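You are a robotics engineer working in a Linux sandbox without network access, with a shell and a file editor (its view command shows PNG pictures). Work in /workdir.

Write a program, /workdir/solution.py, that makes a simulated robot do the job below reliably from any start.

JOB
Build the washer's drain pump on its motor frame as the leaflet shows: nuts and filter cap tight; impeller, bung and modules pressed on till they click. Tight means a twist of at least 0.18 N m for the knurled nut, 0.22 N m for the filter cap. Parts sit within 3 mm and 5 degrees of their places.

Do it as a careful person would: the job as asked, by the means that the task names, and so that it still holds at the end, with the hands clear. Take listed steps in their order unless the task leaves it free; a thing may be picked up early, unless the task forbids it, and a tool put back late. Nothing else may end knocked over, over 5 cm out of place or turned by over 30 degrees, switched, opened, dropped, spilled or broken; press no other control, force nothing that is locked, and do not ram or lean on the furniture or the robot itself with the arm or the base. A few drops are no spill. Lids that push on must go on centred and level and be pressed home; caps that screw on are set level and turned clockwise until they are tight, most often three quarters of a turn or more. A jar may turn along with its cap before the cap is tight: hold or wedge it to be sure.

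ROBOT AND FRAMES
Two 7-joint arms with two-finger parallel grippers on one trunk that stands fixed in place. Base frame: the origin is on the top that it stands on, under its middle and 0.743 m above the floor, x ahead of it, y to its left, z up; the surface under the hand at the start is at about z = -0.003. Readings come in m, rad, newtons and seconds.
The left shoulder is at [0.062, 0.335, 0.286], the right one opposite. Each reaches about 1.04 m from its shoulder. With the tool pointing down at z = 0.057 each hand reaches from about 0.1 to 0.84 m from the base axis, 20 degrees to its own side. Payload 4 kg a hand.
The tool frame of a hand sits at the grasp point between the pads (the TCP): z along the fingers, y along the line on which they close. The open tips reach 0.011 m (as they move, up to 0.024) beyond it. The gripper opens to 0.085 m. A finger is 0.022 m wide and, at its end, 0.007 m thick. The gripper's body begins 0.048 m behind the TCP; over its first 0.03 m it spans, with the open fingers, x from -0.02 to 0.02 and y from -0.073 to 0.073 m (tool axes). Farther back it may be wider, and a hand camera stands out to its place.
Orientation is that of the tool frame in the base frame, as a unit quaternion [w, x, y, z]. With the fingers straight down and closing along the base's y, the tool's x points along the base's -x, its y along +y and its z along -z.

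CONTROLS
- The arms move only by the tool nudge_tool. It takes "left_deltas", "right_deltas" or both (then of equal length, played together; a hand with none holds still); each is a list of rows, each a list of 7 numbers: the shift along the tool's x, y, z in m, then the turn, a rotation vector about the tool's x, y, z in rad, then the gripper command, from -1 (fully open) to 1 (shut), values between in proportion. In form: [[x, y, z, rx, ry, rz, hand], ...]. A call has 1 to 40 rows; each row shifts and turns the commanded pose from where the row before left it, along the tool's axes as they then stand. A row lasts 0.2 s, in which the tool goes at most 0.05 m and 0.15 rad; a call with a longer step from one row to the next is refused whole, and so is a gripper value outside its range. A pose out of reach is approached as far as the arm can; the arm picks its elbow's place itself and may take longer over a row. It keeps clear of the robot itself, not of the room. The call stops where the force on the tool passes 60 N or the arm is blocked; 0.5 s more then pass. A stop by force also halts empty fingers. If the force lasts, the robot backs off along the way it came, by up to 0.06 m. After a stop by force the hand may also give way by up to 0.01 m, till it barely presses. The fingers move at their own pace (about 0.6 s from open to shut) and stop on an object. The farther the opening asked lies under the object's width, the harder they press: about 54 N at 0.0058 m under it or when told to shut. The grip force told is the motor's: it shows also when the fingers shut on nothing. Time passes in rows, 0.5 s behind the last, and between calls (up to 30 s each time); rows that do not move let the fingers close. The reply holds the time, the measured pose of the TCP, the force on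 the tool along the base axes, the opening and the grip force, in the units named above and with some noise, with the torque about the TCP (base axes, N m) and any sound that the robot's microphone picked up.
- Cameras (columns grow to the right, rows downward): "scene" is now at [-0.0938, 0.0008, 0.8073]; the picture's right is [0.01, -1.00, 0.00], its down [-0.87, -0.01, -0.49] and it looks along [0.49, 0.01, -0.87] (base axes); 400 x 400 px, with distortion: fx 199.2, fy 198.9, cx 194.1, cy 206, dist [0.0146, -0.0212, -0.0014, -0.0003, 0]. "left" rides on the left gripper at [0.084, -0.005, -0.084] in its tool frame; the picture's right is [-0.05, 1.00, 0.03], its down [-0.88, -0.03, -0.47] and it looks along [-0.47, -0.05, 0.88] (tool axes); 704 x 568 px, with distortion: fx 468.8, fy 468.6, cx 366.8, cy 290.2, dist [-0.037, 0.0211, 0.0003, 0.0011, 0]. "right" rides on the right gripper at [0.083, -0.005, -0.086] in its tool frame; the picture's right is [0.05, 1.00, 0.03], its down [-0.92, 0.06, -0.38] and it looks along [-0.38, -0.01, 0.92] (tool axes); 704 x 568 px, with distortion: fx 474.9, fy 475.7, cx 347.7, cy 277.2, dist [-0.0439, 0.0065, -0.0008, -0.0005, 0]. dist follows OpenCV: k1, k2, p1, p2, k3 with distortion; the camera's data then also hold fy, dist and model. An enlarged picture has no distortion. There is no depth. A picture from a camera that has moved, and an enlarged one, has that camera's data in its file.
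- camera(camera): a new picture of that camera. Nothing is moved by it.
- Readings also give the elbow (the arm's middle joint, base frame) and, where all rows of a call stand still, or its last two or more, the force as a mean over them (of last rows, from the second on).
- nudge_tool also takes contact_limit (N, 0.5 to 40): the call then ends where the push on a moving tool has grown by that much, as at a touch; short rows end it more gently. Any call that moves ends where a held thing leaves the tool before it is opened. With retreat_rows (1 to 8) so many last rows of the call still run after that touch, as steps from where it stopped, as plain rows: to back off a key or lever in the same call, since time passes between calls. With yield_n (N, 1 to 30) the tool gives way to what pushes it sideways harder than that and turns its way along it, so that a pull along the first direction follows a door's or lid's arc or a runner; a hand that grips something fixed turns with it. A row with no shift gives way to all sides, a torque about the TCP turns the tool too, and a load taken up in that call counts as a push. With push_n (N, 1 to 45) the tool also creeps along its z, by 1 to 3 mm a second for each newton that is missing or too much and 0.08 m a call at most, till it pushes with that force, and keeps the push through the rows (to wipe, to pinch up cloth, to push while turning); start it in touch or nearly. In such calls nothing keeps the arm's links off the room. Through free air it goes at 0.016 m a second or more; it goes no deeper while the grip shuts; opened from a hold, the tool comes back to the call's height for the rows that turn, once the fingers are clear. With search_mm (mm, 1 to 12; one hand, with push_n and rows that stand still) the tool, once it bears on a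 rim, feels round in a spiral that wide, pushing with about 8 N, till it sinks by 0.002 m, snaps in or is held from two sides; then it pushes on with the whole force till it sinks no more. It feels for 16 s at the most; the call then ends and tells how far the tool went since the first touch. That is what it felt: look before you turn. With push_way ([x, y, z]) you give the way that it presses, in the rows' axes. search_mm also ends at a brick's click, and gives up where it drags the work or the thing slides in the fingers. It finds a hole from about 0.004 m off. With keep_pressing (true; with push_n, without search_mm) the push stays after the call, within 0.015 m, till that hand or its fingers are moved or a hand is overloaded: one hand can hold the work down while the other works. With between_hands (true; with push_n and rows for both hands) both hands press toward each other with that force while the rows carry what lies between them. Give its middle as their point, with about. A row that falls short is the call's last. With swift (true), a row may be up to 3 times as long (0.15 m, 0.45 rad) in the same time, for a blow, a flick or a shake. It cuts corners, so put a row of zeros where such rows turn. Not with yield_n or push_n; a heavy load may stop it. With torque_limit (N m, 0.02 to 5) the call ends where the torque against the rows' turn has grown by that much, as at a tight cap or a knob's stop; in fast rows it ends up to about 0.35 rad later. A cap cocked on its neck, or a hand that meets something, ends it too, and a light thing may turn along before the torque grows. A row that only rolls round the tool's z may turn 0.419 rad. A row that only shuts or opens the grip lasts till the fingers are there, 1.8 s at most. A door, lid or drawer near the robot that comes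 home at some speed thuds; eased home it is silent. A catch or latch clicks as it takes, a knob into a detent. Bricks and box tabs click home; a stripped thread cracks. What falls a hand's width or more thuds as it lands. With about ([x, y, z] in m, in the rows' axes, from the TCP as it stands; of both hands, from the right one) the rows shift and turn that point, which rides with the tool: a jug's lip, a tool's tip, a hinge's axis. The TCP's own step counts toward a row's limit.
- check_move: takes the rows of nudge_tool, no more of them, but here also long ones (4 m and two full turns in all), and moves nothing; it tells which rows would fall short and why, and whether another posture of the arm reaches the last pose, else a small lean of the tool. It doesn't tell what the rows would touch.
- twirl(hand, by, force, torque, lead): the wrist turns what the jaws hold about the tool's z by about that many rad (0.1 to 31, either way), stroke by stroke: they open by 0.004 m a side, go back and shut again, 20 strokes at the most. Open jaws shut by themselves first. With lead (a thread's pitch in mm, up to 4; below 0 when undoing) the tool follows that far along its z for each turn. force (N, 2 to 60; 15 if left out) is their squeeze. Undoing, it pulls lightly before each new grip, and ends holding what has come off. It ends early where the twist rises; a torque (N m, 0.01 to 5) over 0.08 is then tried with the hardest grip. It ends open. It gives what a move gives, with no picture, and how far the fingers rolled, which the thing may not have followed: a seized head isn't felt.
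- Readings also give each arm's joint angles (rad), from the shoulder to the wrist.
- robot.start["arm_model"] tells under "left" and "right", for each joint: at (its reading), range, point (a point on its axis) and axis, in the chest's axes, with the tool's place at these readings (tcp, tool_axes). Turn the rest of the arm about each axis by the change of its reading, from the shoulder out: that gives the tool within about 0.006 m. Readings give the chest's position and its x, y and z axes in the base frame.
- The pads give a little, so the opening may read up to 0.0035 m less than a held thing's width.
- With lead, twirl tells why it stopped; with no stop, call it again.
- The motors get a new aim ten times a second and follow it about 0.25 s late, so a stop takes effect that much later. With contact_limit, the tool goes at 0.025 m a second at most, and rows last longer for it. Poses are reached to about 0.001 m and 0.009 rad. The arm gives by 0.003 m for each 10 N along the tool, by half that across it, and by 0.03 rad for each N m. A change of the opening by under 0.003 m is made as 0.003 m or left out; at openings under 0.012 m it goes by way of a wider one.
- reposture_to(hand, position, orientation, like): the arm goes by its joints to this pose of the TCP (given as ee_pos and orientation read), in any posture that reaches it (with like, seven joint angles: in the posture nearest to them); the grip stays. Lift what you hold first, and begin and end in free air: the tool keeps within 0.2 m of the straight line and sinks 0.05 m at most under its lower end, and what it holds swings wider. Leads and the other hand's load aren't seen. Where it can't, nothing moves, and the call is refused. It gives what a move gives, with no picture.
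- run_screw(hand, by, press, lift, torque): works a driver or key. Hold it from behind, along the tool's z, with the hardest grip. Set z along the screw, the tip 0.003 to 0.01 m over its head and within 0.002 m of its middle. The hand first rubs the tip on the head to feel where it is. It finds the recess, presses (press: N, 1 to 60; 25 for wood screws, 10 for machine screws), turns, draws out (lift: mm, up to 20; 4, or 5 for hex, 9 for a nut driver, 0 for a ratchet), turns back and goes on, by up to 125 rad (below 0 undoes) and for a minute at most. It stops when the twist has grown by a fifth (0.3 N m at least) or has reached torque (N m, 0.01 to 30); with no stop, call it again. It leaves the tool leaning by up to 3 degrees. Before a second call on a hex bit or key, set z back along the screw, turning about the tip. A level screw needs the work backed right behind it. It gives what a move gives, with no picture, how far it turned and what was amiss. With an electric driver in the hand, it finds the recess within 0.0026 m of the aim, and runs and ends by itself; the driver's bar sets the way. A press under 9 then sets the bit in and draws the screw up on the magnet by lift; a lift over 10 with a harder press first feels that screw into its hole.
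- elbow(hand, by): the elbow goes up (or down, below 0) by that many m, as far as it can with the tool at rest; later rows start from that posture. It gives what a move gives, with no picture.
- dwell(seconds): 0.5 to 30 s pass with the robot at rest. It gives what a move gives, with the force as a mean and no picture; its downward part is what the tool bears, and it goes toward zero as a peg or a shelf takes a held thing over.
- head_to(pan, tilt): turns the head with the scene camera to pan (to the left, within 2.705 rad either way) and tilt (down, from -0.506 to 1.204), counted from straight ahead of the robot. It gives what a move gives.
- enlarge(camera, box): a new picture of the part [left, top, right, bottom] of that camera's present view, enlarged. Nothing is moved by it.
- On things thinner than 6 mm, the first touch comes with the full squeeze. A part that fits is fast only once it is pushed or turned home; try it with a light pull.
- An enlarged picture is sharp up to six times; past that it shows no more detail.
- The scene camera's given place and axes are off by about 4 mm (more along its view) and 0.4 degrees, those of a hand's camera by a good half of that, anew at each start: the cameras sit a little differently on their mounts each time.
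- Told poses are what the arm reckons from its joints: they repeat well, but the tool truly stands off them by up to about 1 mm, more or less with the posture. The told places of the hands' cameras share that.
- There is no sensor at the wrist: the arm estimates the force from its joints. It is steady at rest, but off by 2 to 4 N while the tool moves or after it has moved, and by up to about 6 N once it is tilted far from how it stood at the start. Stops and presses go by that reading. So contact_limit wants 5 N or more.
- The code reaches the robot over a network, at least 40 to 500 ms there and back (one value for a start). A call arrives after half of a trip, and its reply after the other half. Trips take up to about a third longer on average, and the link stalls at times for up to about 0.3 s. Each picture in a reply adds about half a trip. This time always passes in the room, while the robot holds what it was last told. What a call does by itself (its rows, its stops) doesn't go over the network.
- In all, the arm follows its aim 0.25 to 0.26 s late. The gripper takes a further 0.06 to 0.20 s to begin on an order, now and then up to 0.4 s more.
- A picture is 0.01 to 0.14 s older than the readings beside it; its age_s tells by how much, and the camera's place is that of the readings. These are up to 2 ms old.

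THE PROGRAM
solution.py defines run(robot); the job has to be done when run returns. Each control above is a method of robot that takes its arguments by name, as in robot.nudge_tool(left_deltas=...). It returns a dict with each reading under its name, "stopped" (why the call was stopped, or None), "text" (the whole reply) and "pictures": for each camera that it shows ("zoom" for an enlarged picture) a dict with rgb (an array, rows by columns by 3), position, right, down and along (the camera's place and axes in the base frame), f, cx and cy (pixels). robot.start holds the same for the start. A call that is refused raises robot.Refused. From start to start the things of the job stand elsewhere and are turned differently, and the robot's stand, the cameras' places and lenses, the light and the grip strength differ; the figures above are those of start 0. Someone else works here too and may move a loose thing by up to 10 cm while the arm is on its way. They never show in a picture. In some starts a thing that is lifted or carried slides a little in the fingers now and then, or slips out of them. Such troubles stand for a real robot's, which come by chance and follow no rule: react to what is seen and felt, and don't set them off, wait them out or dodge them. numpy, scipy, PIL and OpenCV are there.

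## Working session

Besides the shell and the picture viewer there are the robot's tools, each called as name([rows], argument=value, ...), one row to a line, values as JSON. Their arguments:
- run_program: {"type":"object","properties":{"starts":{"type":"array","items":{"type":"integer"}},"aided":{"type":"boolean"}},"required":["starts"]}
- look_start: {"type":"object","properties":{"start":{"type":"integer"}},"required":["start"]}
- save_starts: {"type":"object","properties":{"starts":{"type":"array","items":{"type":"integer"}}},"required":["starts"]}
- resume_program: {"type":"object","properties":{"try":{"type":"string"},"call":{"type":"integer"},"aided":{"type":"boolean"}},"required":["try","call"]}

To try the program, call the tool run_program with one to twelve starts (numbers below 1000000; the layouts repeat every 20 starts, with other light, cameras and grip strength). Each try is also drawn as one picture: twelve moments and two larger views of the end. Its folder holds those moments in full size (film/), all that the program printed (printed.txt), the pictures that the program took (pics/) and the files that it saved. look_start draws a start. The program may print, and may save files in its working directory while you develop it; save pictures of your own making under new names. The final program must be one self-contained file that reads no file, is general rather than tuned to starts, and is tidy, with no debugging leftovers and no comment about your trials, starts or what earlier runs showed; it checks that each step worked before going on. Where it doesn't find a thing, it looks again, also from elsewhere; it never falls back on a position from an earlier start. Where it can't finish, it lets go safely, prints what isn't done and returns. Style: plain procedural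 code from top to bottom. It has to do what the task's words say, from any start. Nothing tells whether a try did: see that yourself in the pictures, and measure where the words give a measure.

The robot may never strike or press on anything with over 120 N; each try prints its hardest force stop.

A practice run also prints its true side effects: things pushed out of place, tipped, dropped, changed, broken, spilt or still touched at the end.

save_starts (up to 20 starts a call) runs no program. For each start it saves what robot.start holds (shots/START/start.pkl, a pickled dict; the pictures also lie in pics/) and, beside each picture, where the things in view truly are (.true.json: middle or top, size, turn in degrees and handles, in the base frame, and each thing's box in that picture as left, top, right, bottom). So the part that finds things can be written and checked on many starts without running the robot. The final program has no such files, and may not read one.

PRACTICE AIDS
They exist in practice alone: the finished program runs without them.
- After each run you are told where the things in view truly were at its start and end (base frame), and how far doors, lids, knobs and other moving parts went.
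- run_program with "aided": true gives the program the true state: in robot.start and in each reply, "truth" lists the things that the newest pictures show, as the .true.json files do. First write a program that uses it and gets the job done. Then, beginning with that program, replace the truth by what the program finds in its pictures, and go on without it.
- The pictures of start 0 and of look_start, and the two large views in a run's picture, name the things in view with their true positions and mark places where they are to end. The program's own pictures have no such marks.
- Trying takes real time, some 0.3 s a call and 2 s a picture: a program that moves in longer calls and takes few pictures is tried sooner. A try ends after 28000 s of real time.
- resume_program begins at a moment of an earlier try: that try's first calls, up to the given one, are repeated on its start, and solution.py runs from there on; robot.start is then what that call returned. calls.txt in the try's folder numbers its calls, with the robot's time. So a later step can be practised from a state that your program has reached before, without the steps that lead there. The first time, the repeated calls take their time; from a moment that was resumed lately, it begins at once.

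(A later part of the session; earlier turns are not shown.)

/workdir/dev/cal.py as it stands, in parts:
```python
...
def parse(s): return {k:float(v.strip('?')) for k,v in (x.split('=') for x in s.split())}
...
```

View /workdir/tmp/s135.png

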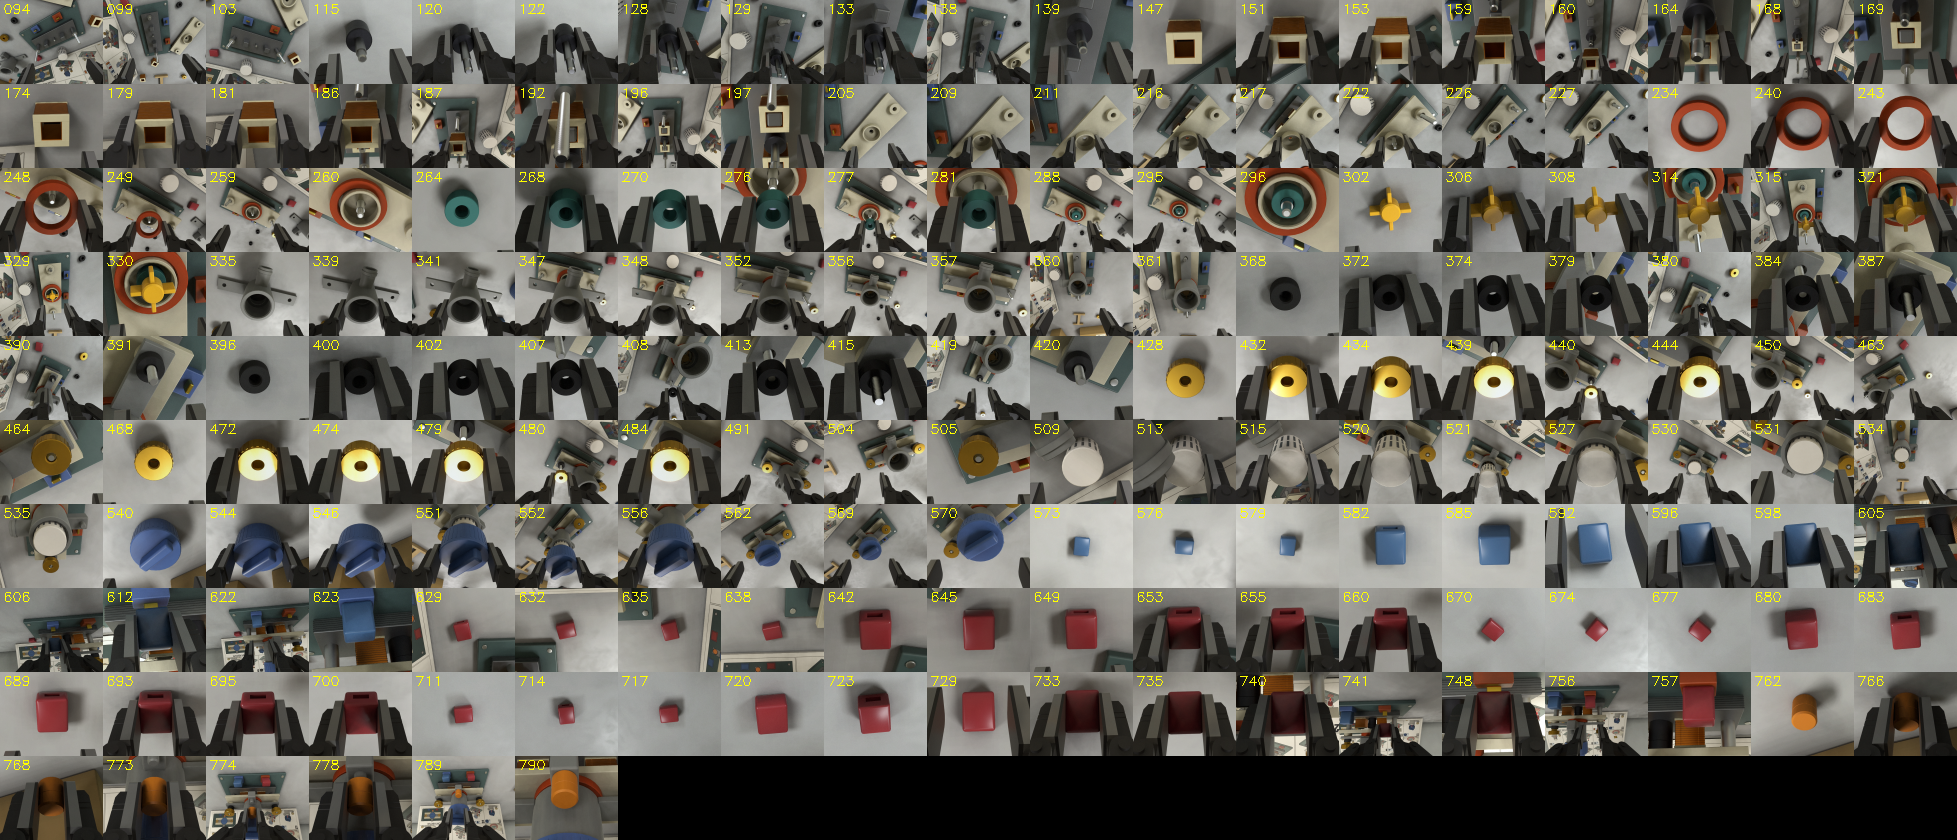

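View /workdir/tmp/s136.png

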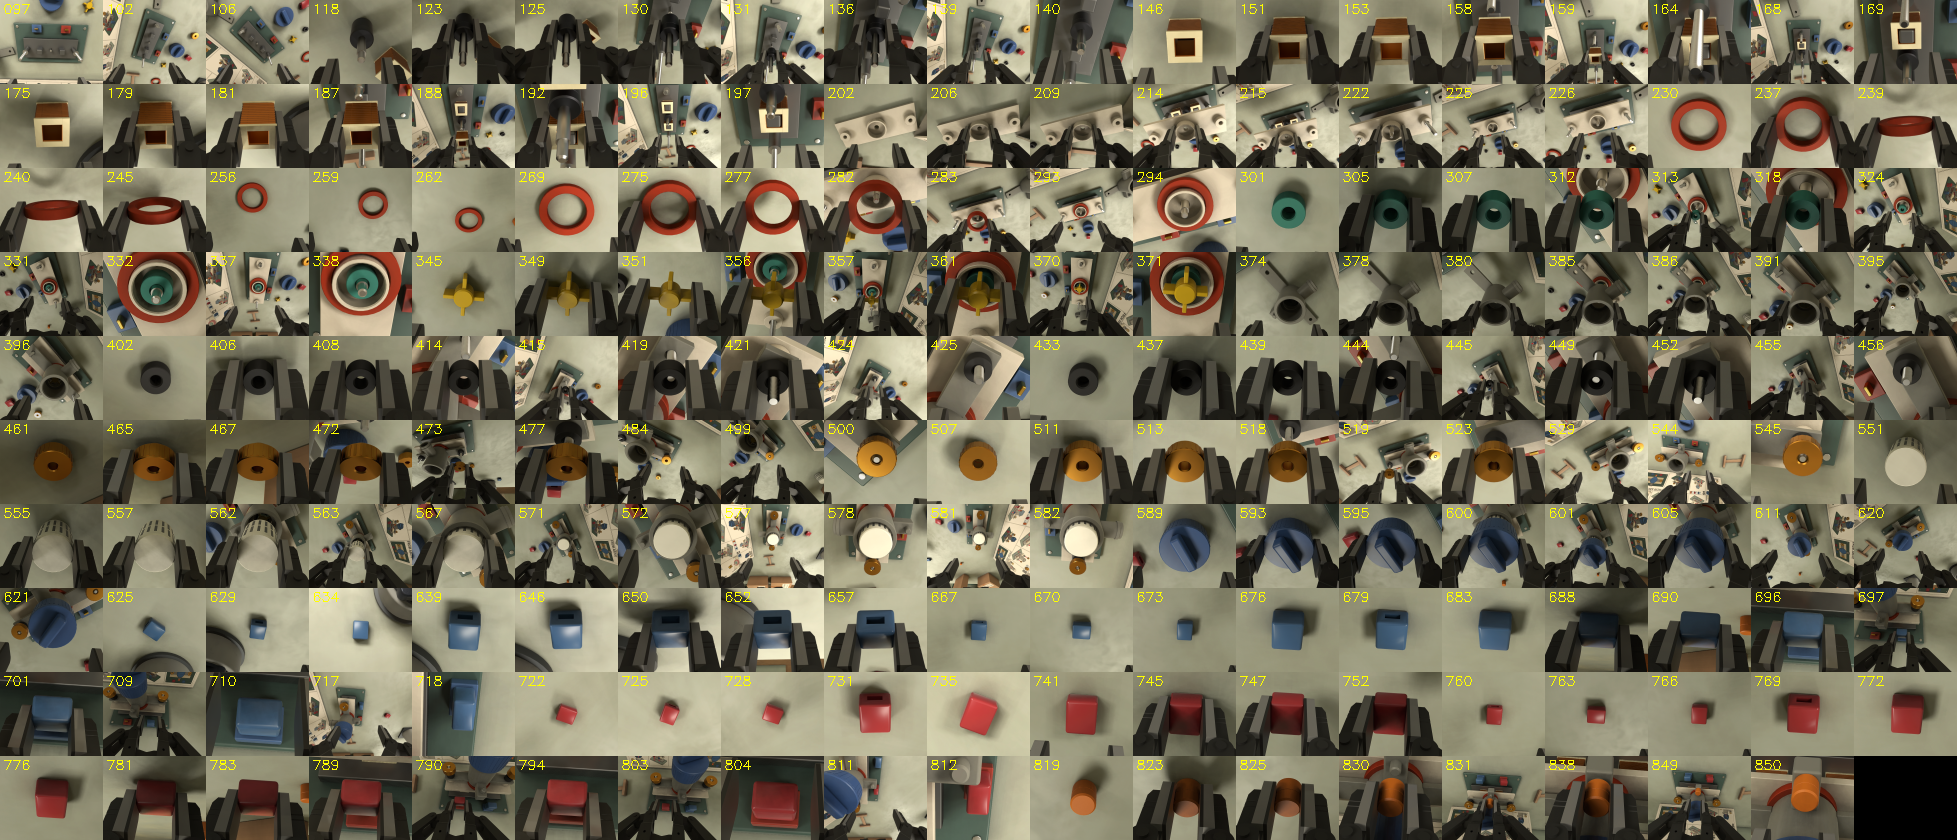

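```bash
cd /workdir && for s in 134 135 136 137 139 140 141 143 145 147 149 158; do echo "== $s"; cat runs/050_start$s/printed.txt | cut -c1-220; echo "thuds: $(grep -ci thud runs/050_start$s/calls.txt)"; done; ls runs/050_start135
```

```text
== 134
All parts are fitted.
thuds: 0
== 135
All parts are fitted.
thuds: 0
== 136
All parts are fitted.
thuds: 0
== 137
All parts are fitted.
thuds: 0
== 139
All parts are fitted.
thuds: 0
== 140
All parts are fitted.
thuds: 0
== 141
All parts are fitted.
thuds: 0
== 143
All parts are fitted.
thuds: 0
== 145
All parts are fitted.
thuds: 0
== 147
All parts are fitted.
thuds: 0
== 149
All parts are fitted.
thuds: 0
== 158
All parts are fitted.
thuds: 0
calls.txt
film
film.png
pics
printed.txt
solution.py
```

View /workdir/tmp/s137.png

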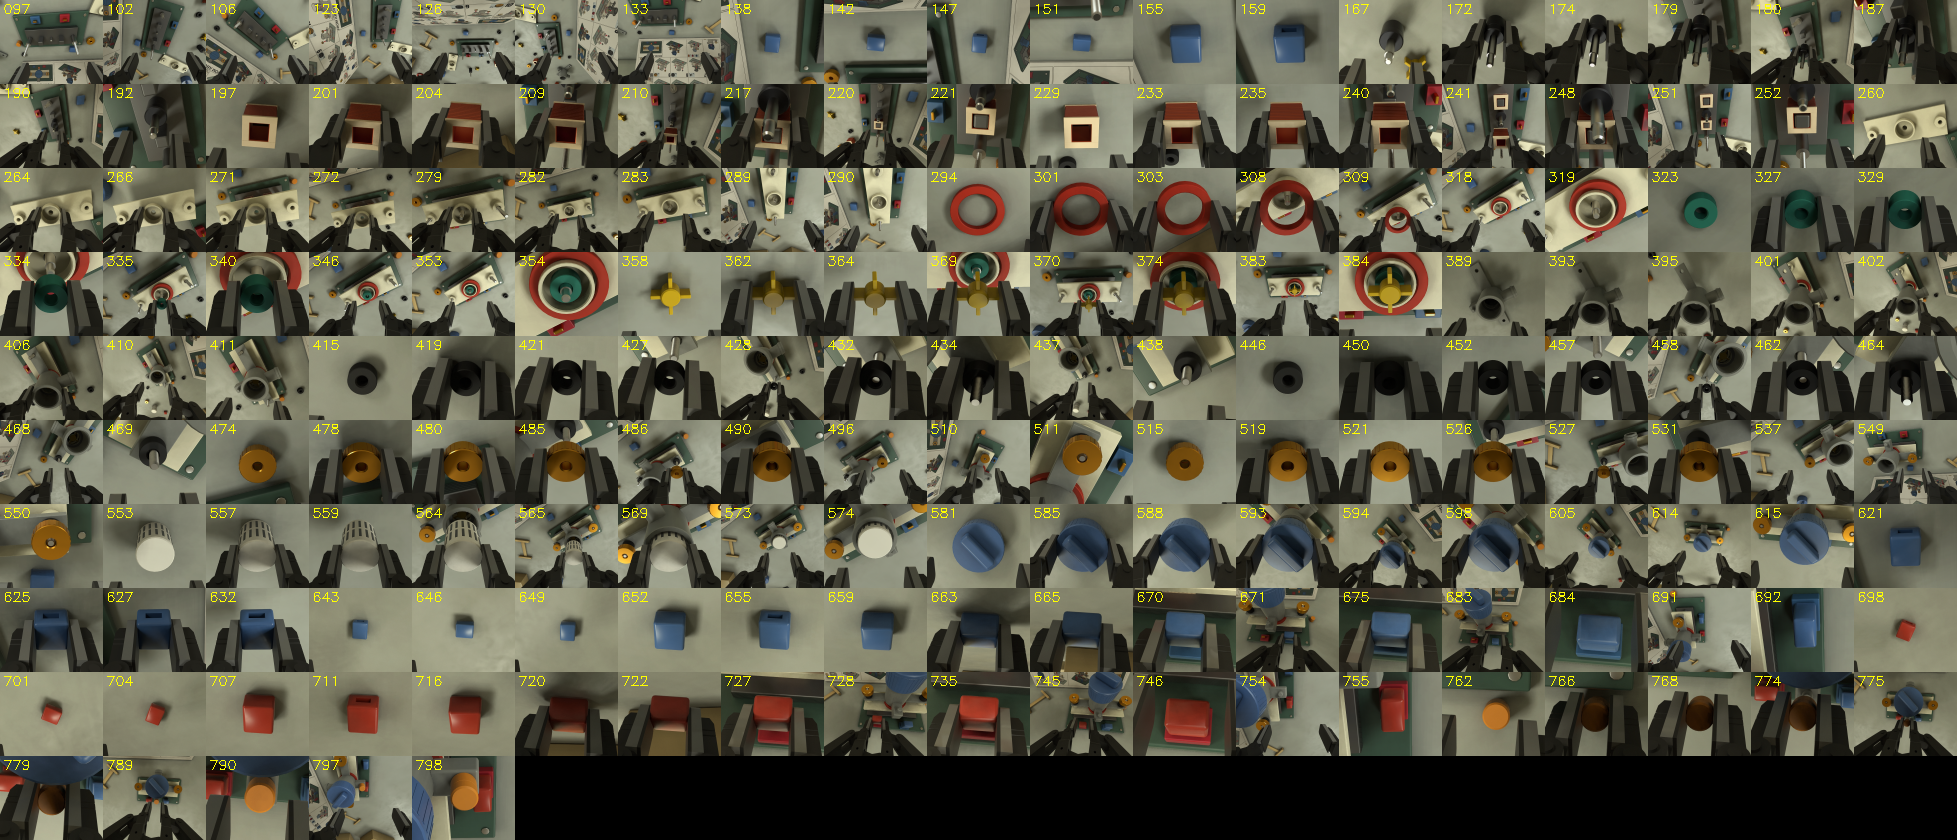

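View /workdir/tmp/s140.png

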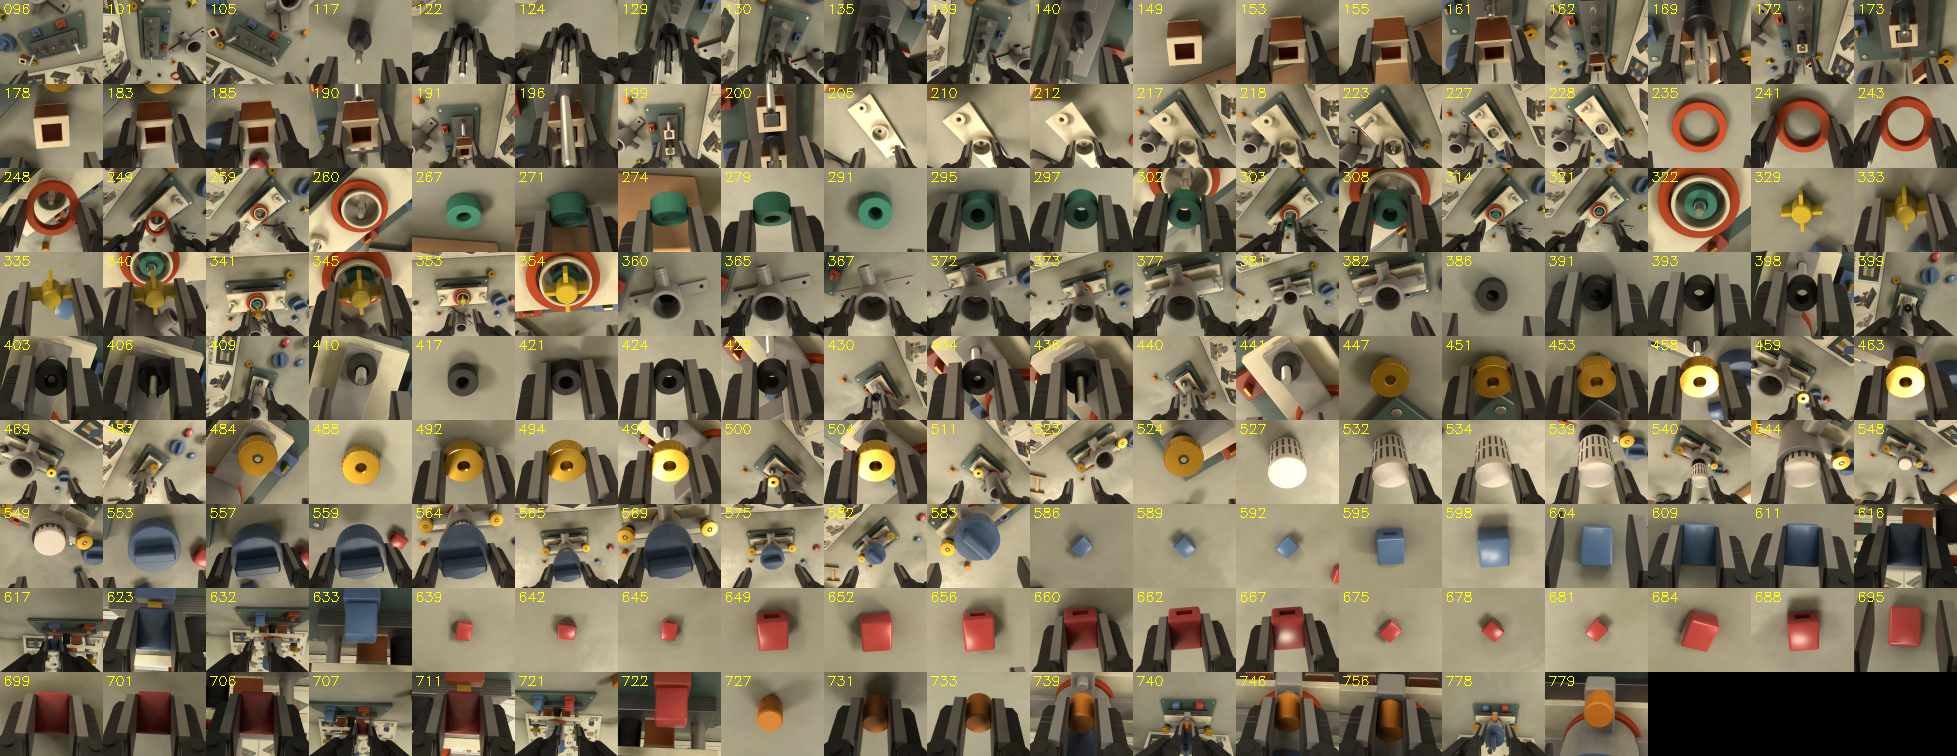

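View /workdir/tmp/s141.png

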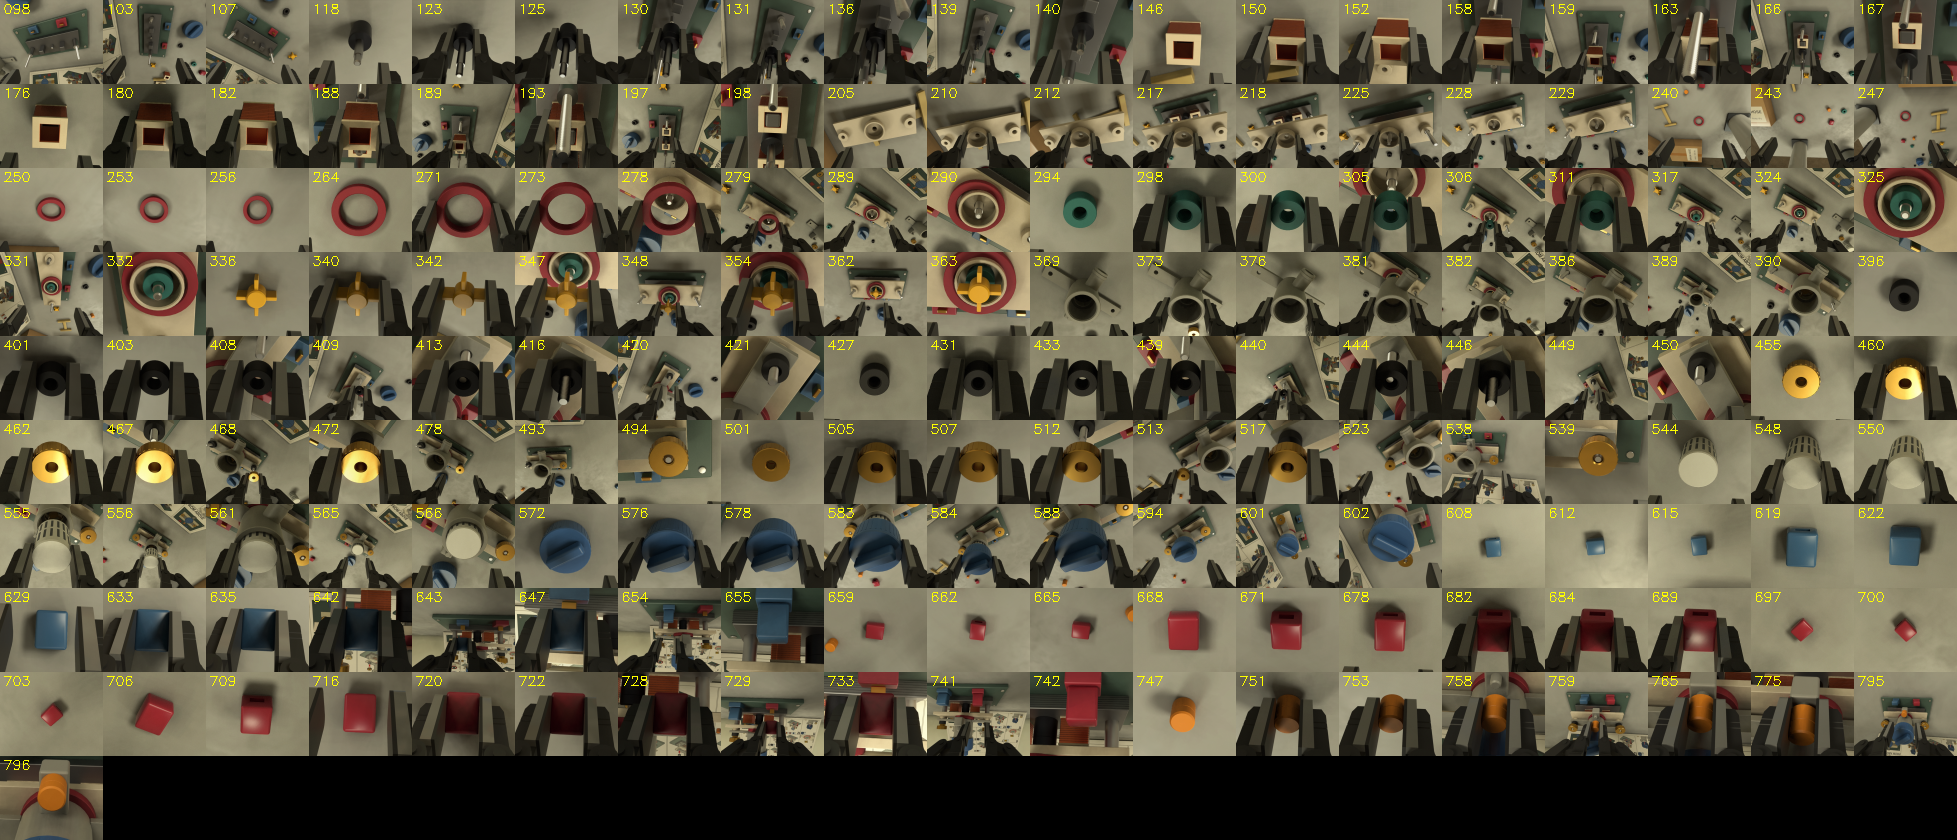

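View /workdir/tmp/s145.png

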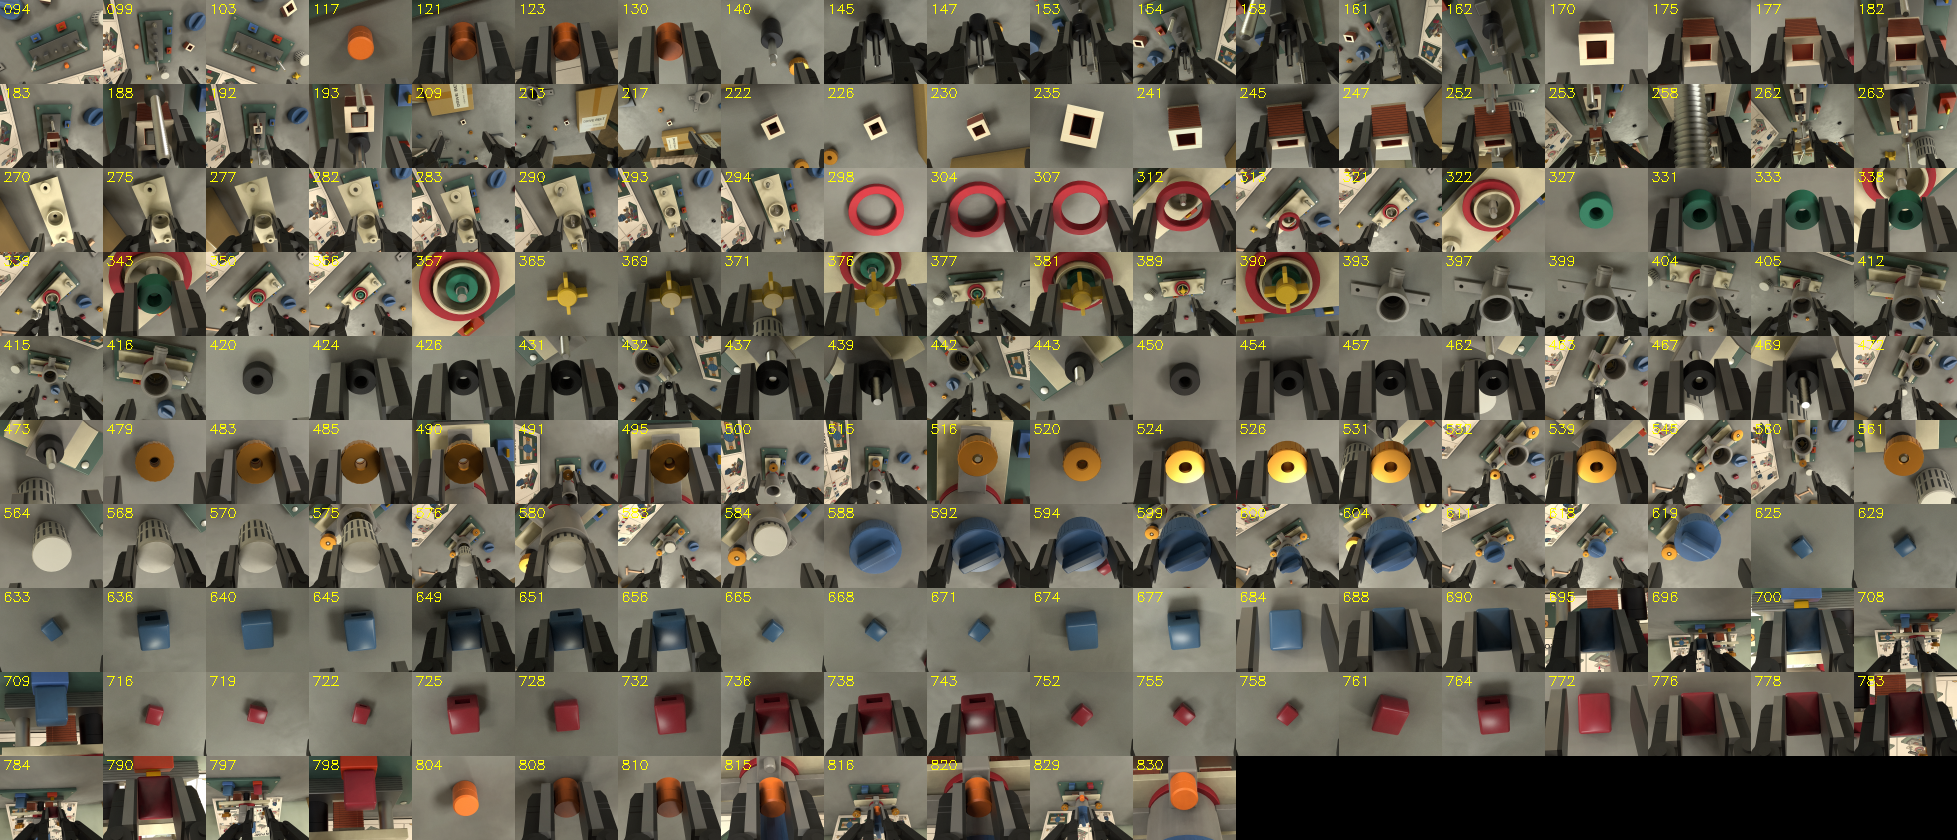

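```bash
cd /workdir && cmp solution.py runs/050_start135/solution.py && echo "identical to the tested program" && python3 -c "import ast;ast.parse(open('solution.py').read());print('parses')" && grep -nE "^(import|from) " solution.py; echo "--- file access / truth / leftovers:"; grep -nE "\bopen\(|pickle|imwrite|imread|np\.(load|save)|truth|DEBUG|TODO|trial|start [0-9]" solution.py; echo "--- prints:"; grep -n "print(" solution.py
```

```text
identical to the tested program
parses
9:from contextlib import suppress
10:from itertools import product
12:import cv2
13:import numpy as np
14:from scipy import ndimage
15:from scipy.optimize import least_squares
16:from scipy.spatial.transform import Rotation
--- file access / truth / leftovers:
--- prints:
746:def footprint(body):
754:        cells = cv2.findNonZero(cv2.fillConvexPoly(np.zeros(heights.shape, np.uint8), footprint(body), 1))
784:            cv2.fillConvexPoly(ceilings, footprint(body), bottom)
2088:        print("All parts are fitted.")
2090:        print(f"Gave up, as {trouble}. Not fitted:", ", ".join(part["kind"] for part in parts if not part["fitted"]))
2095:            print(f"The {hand} hand is not parked, as {trouble}.")
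```

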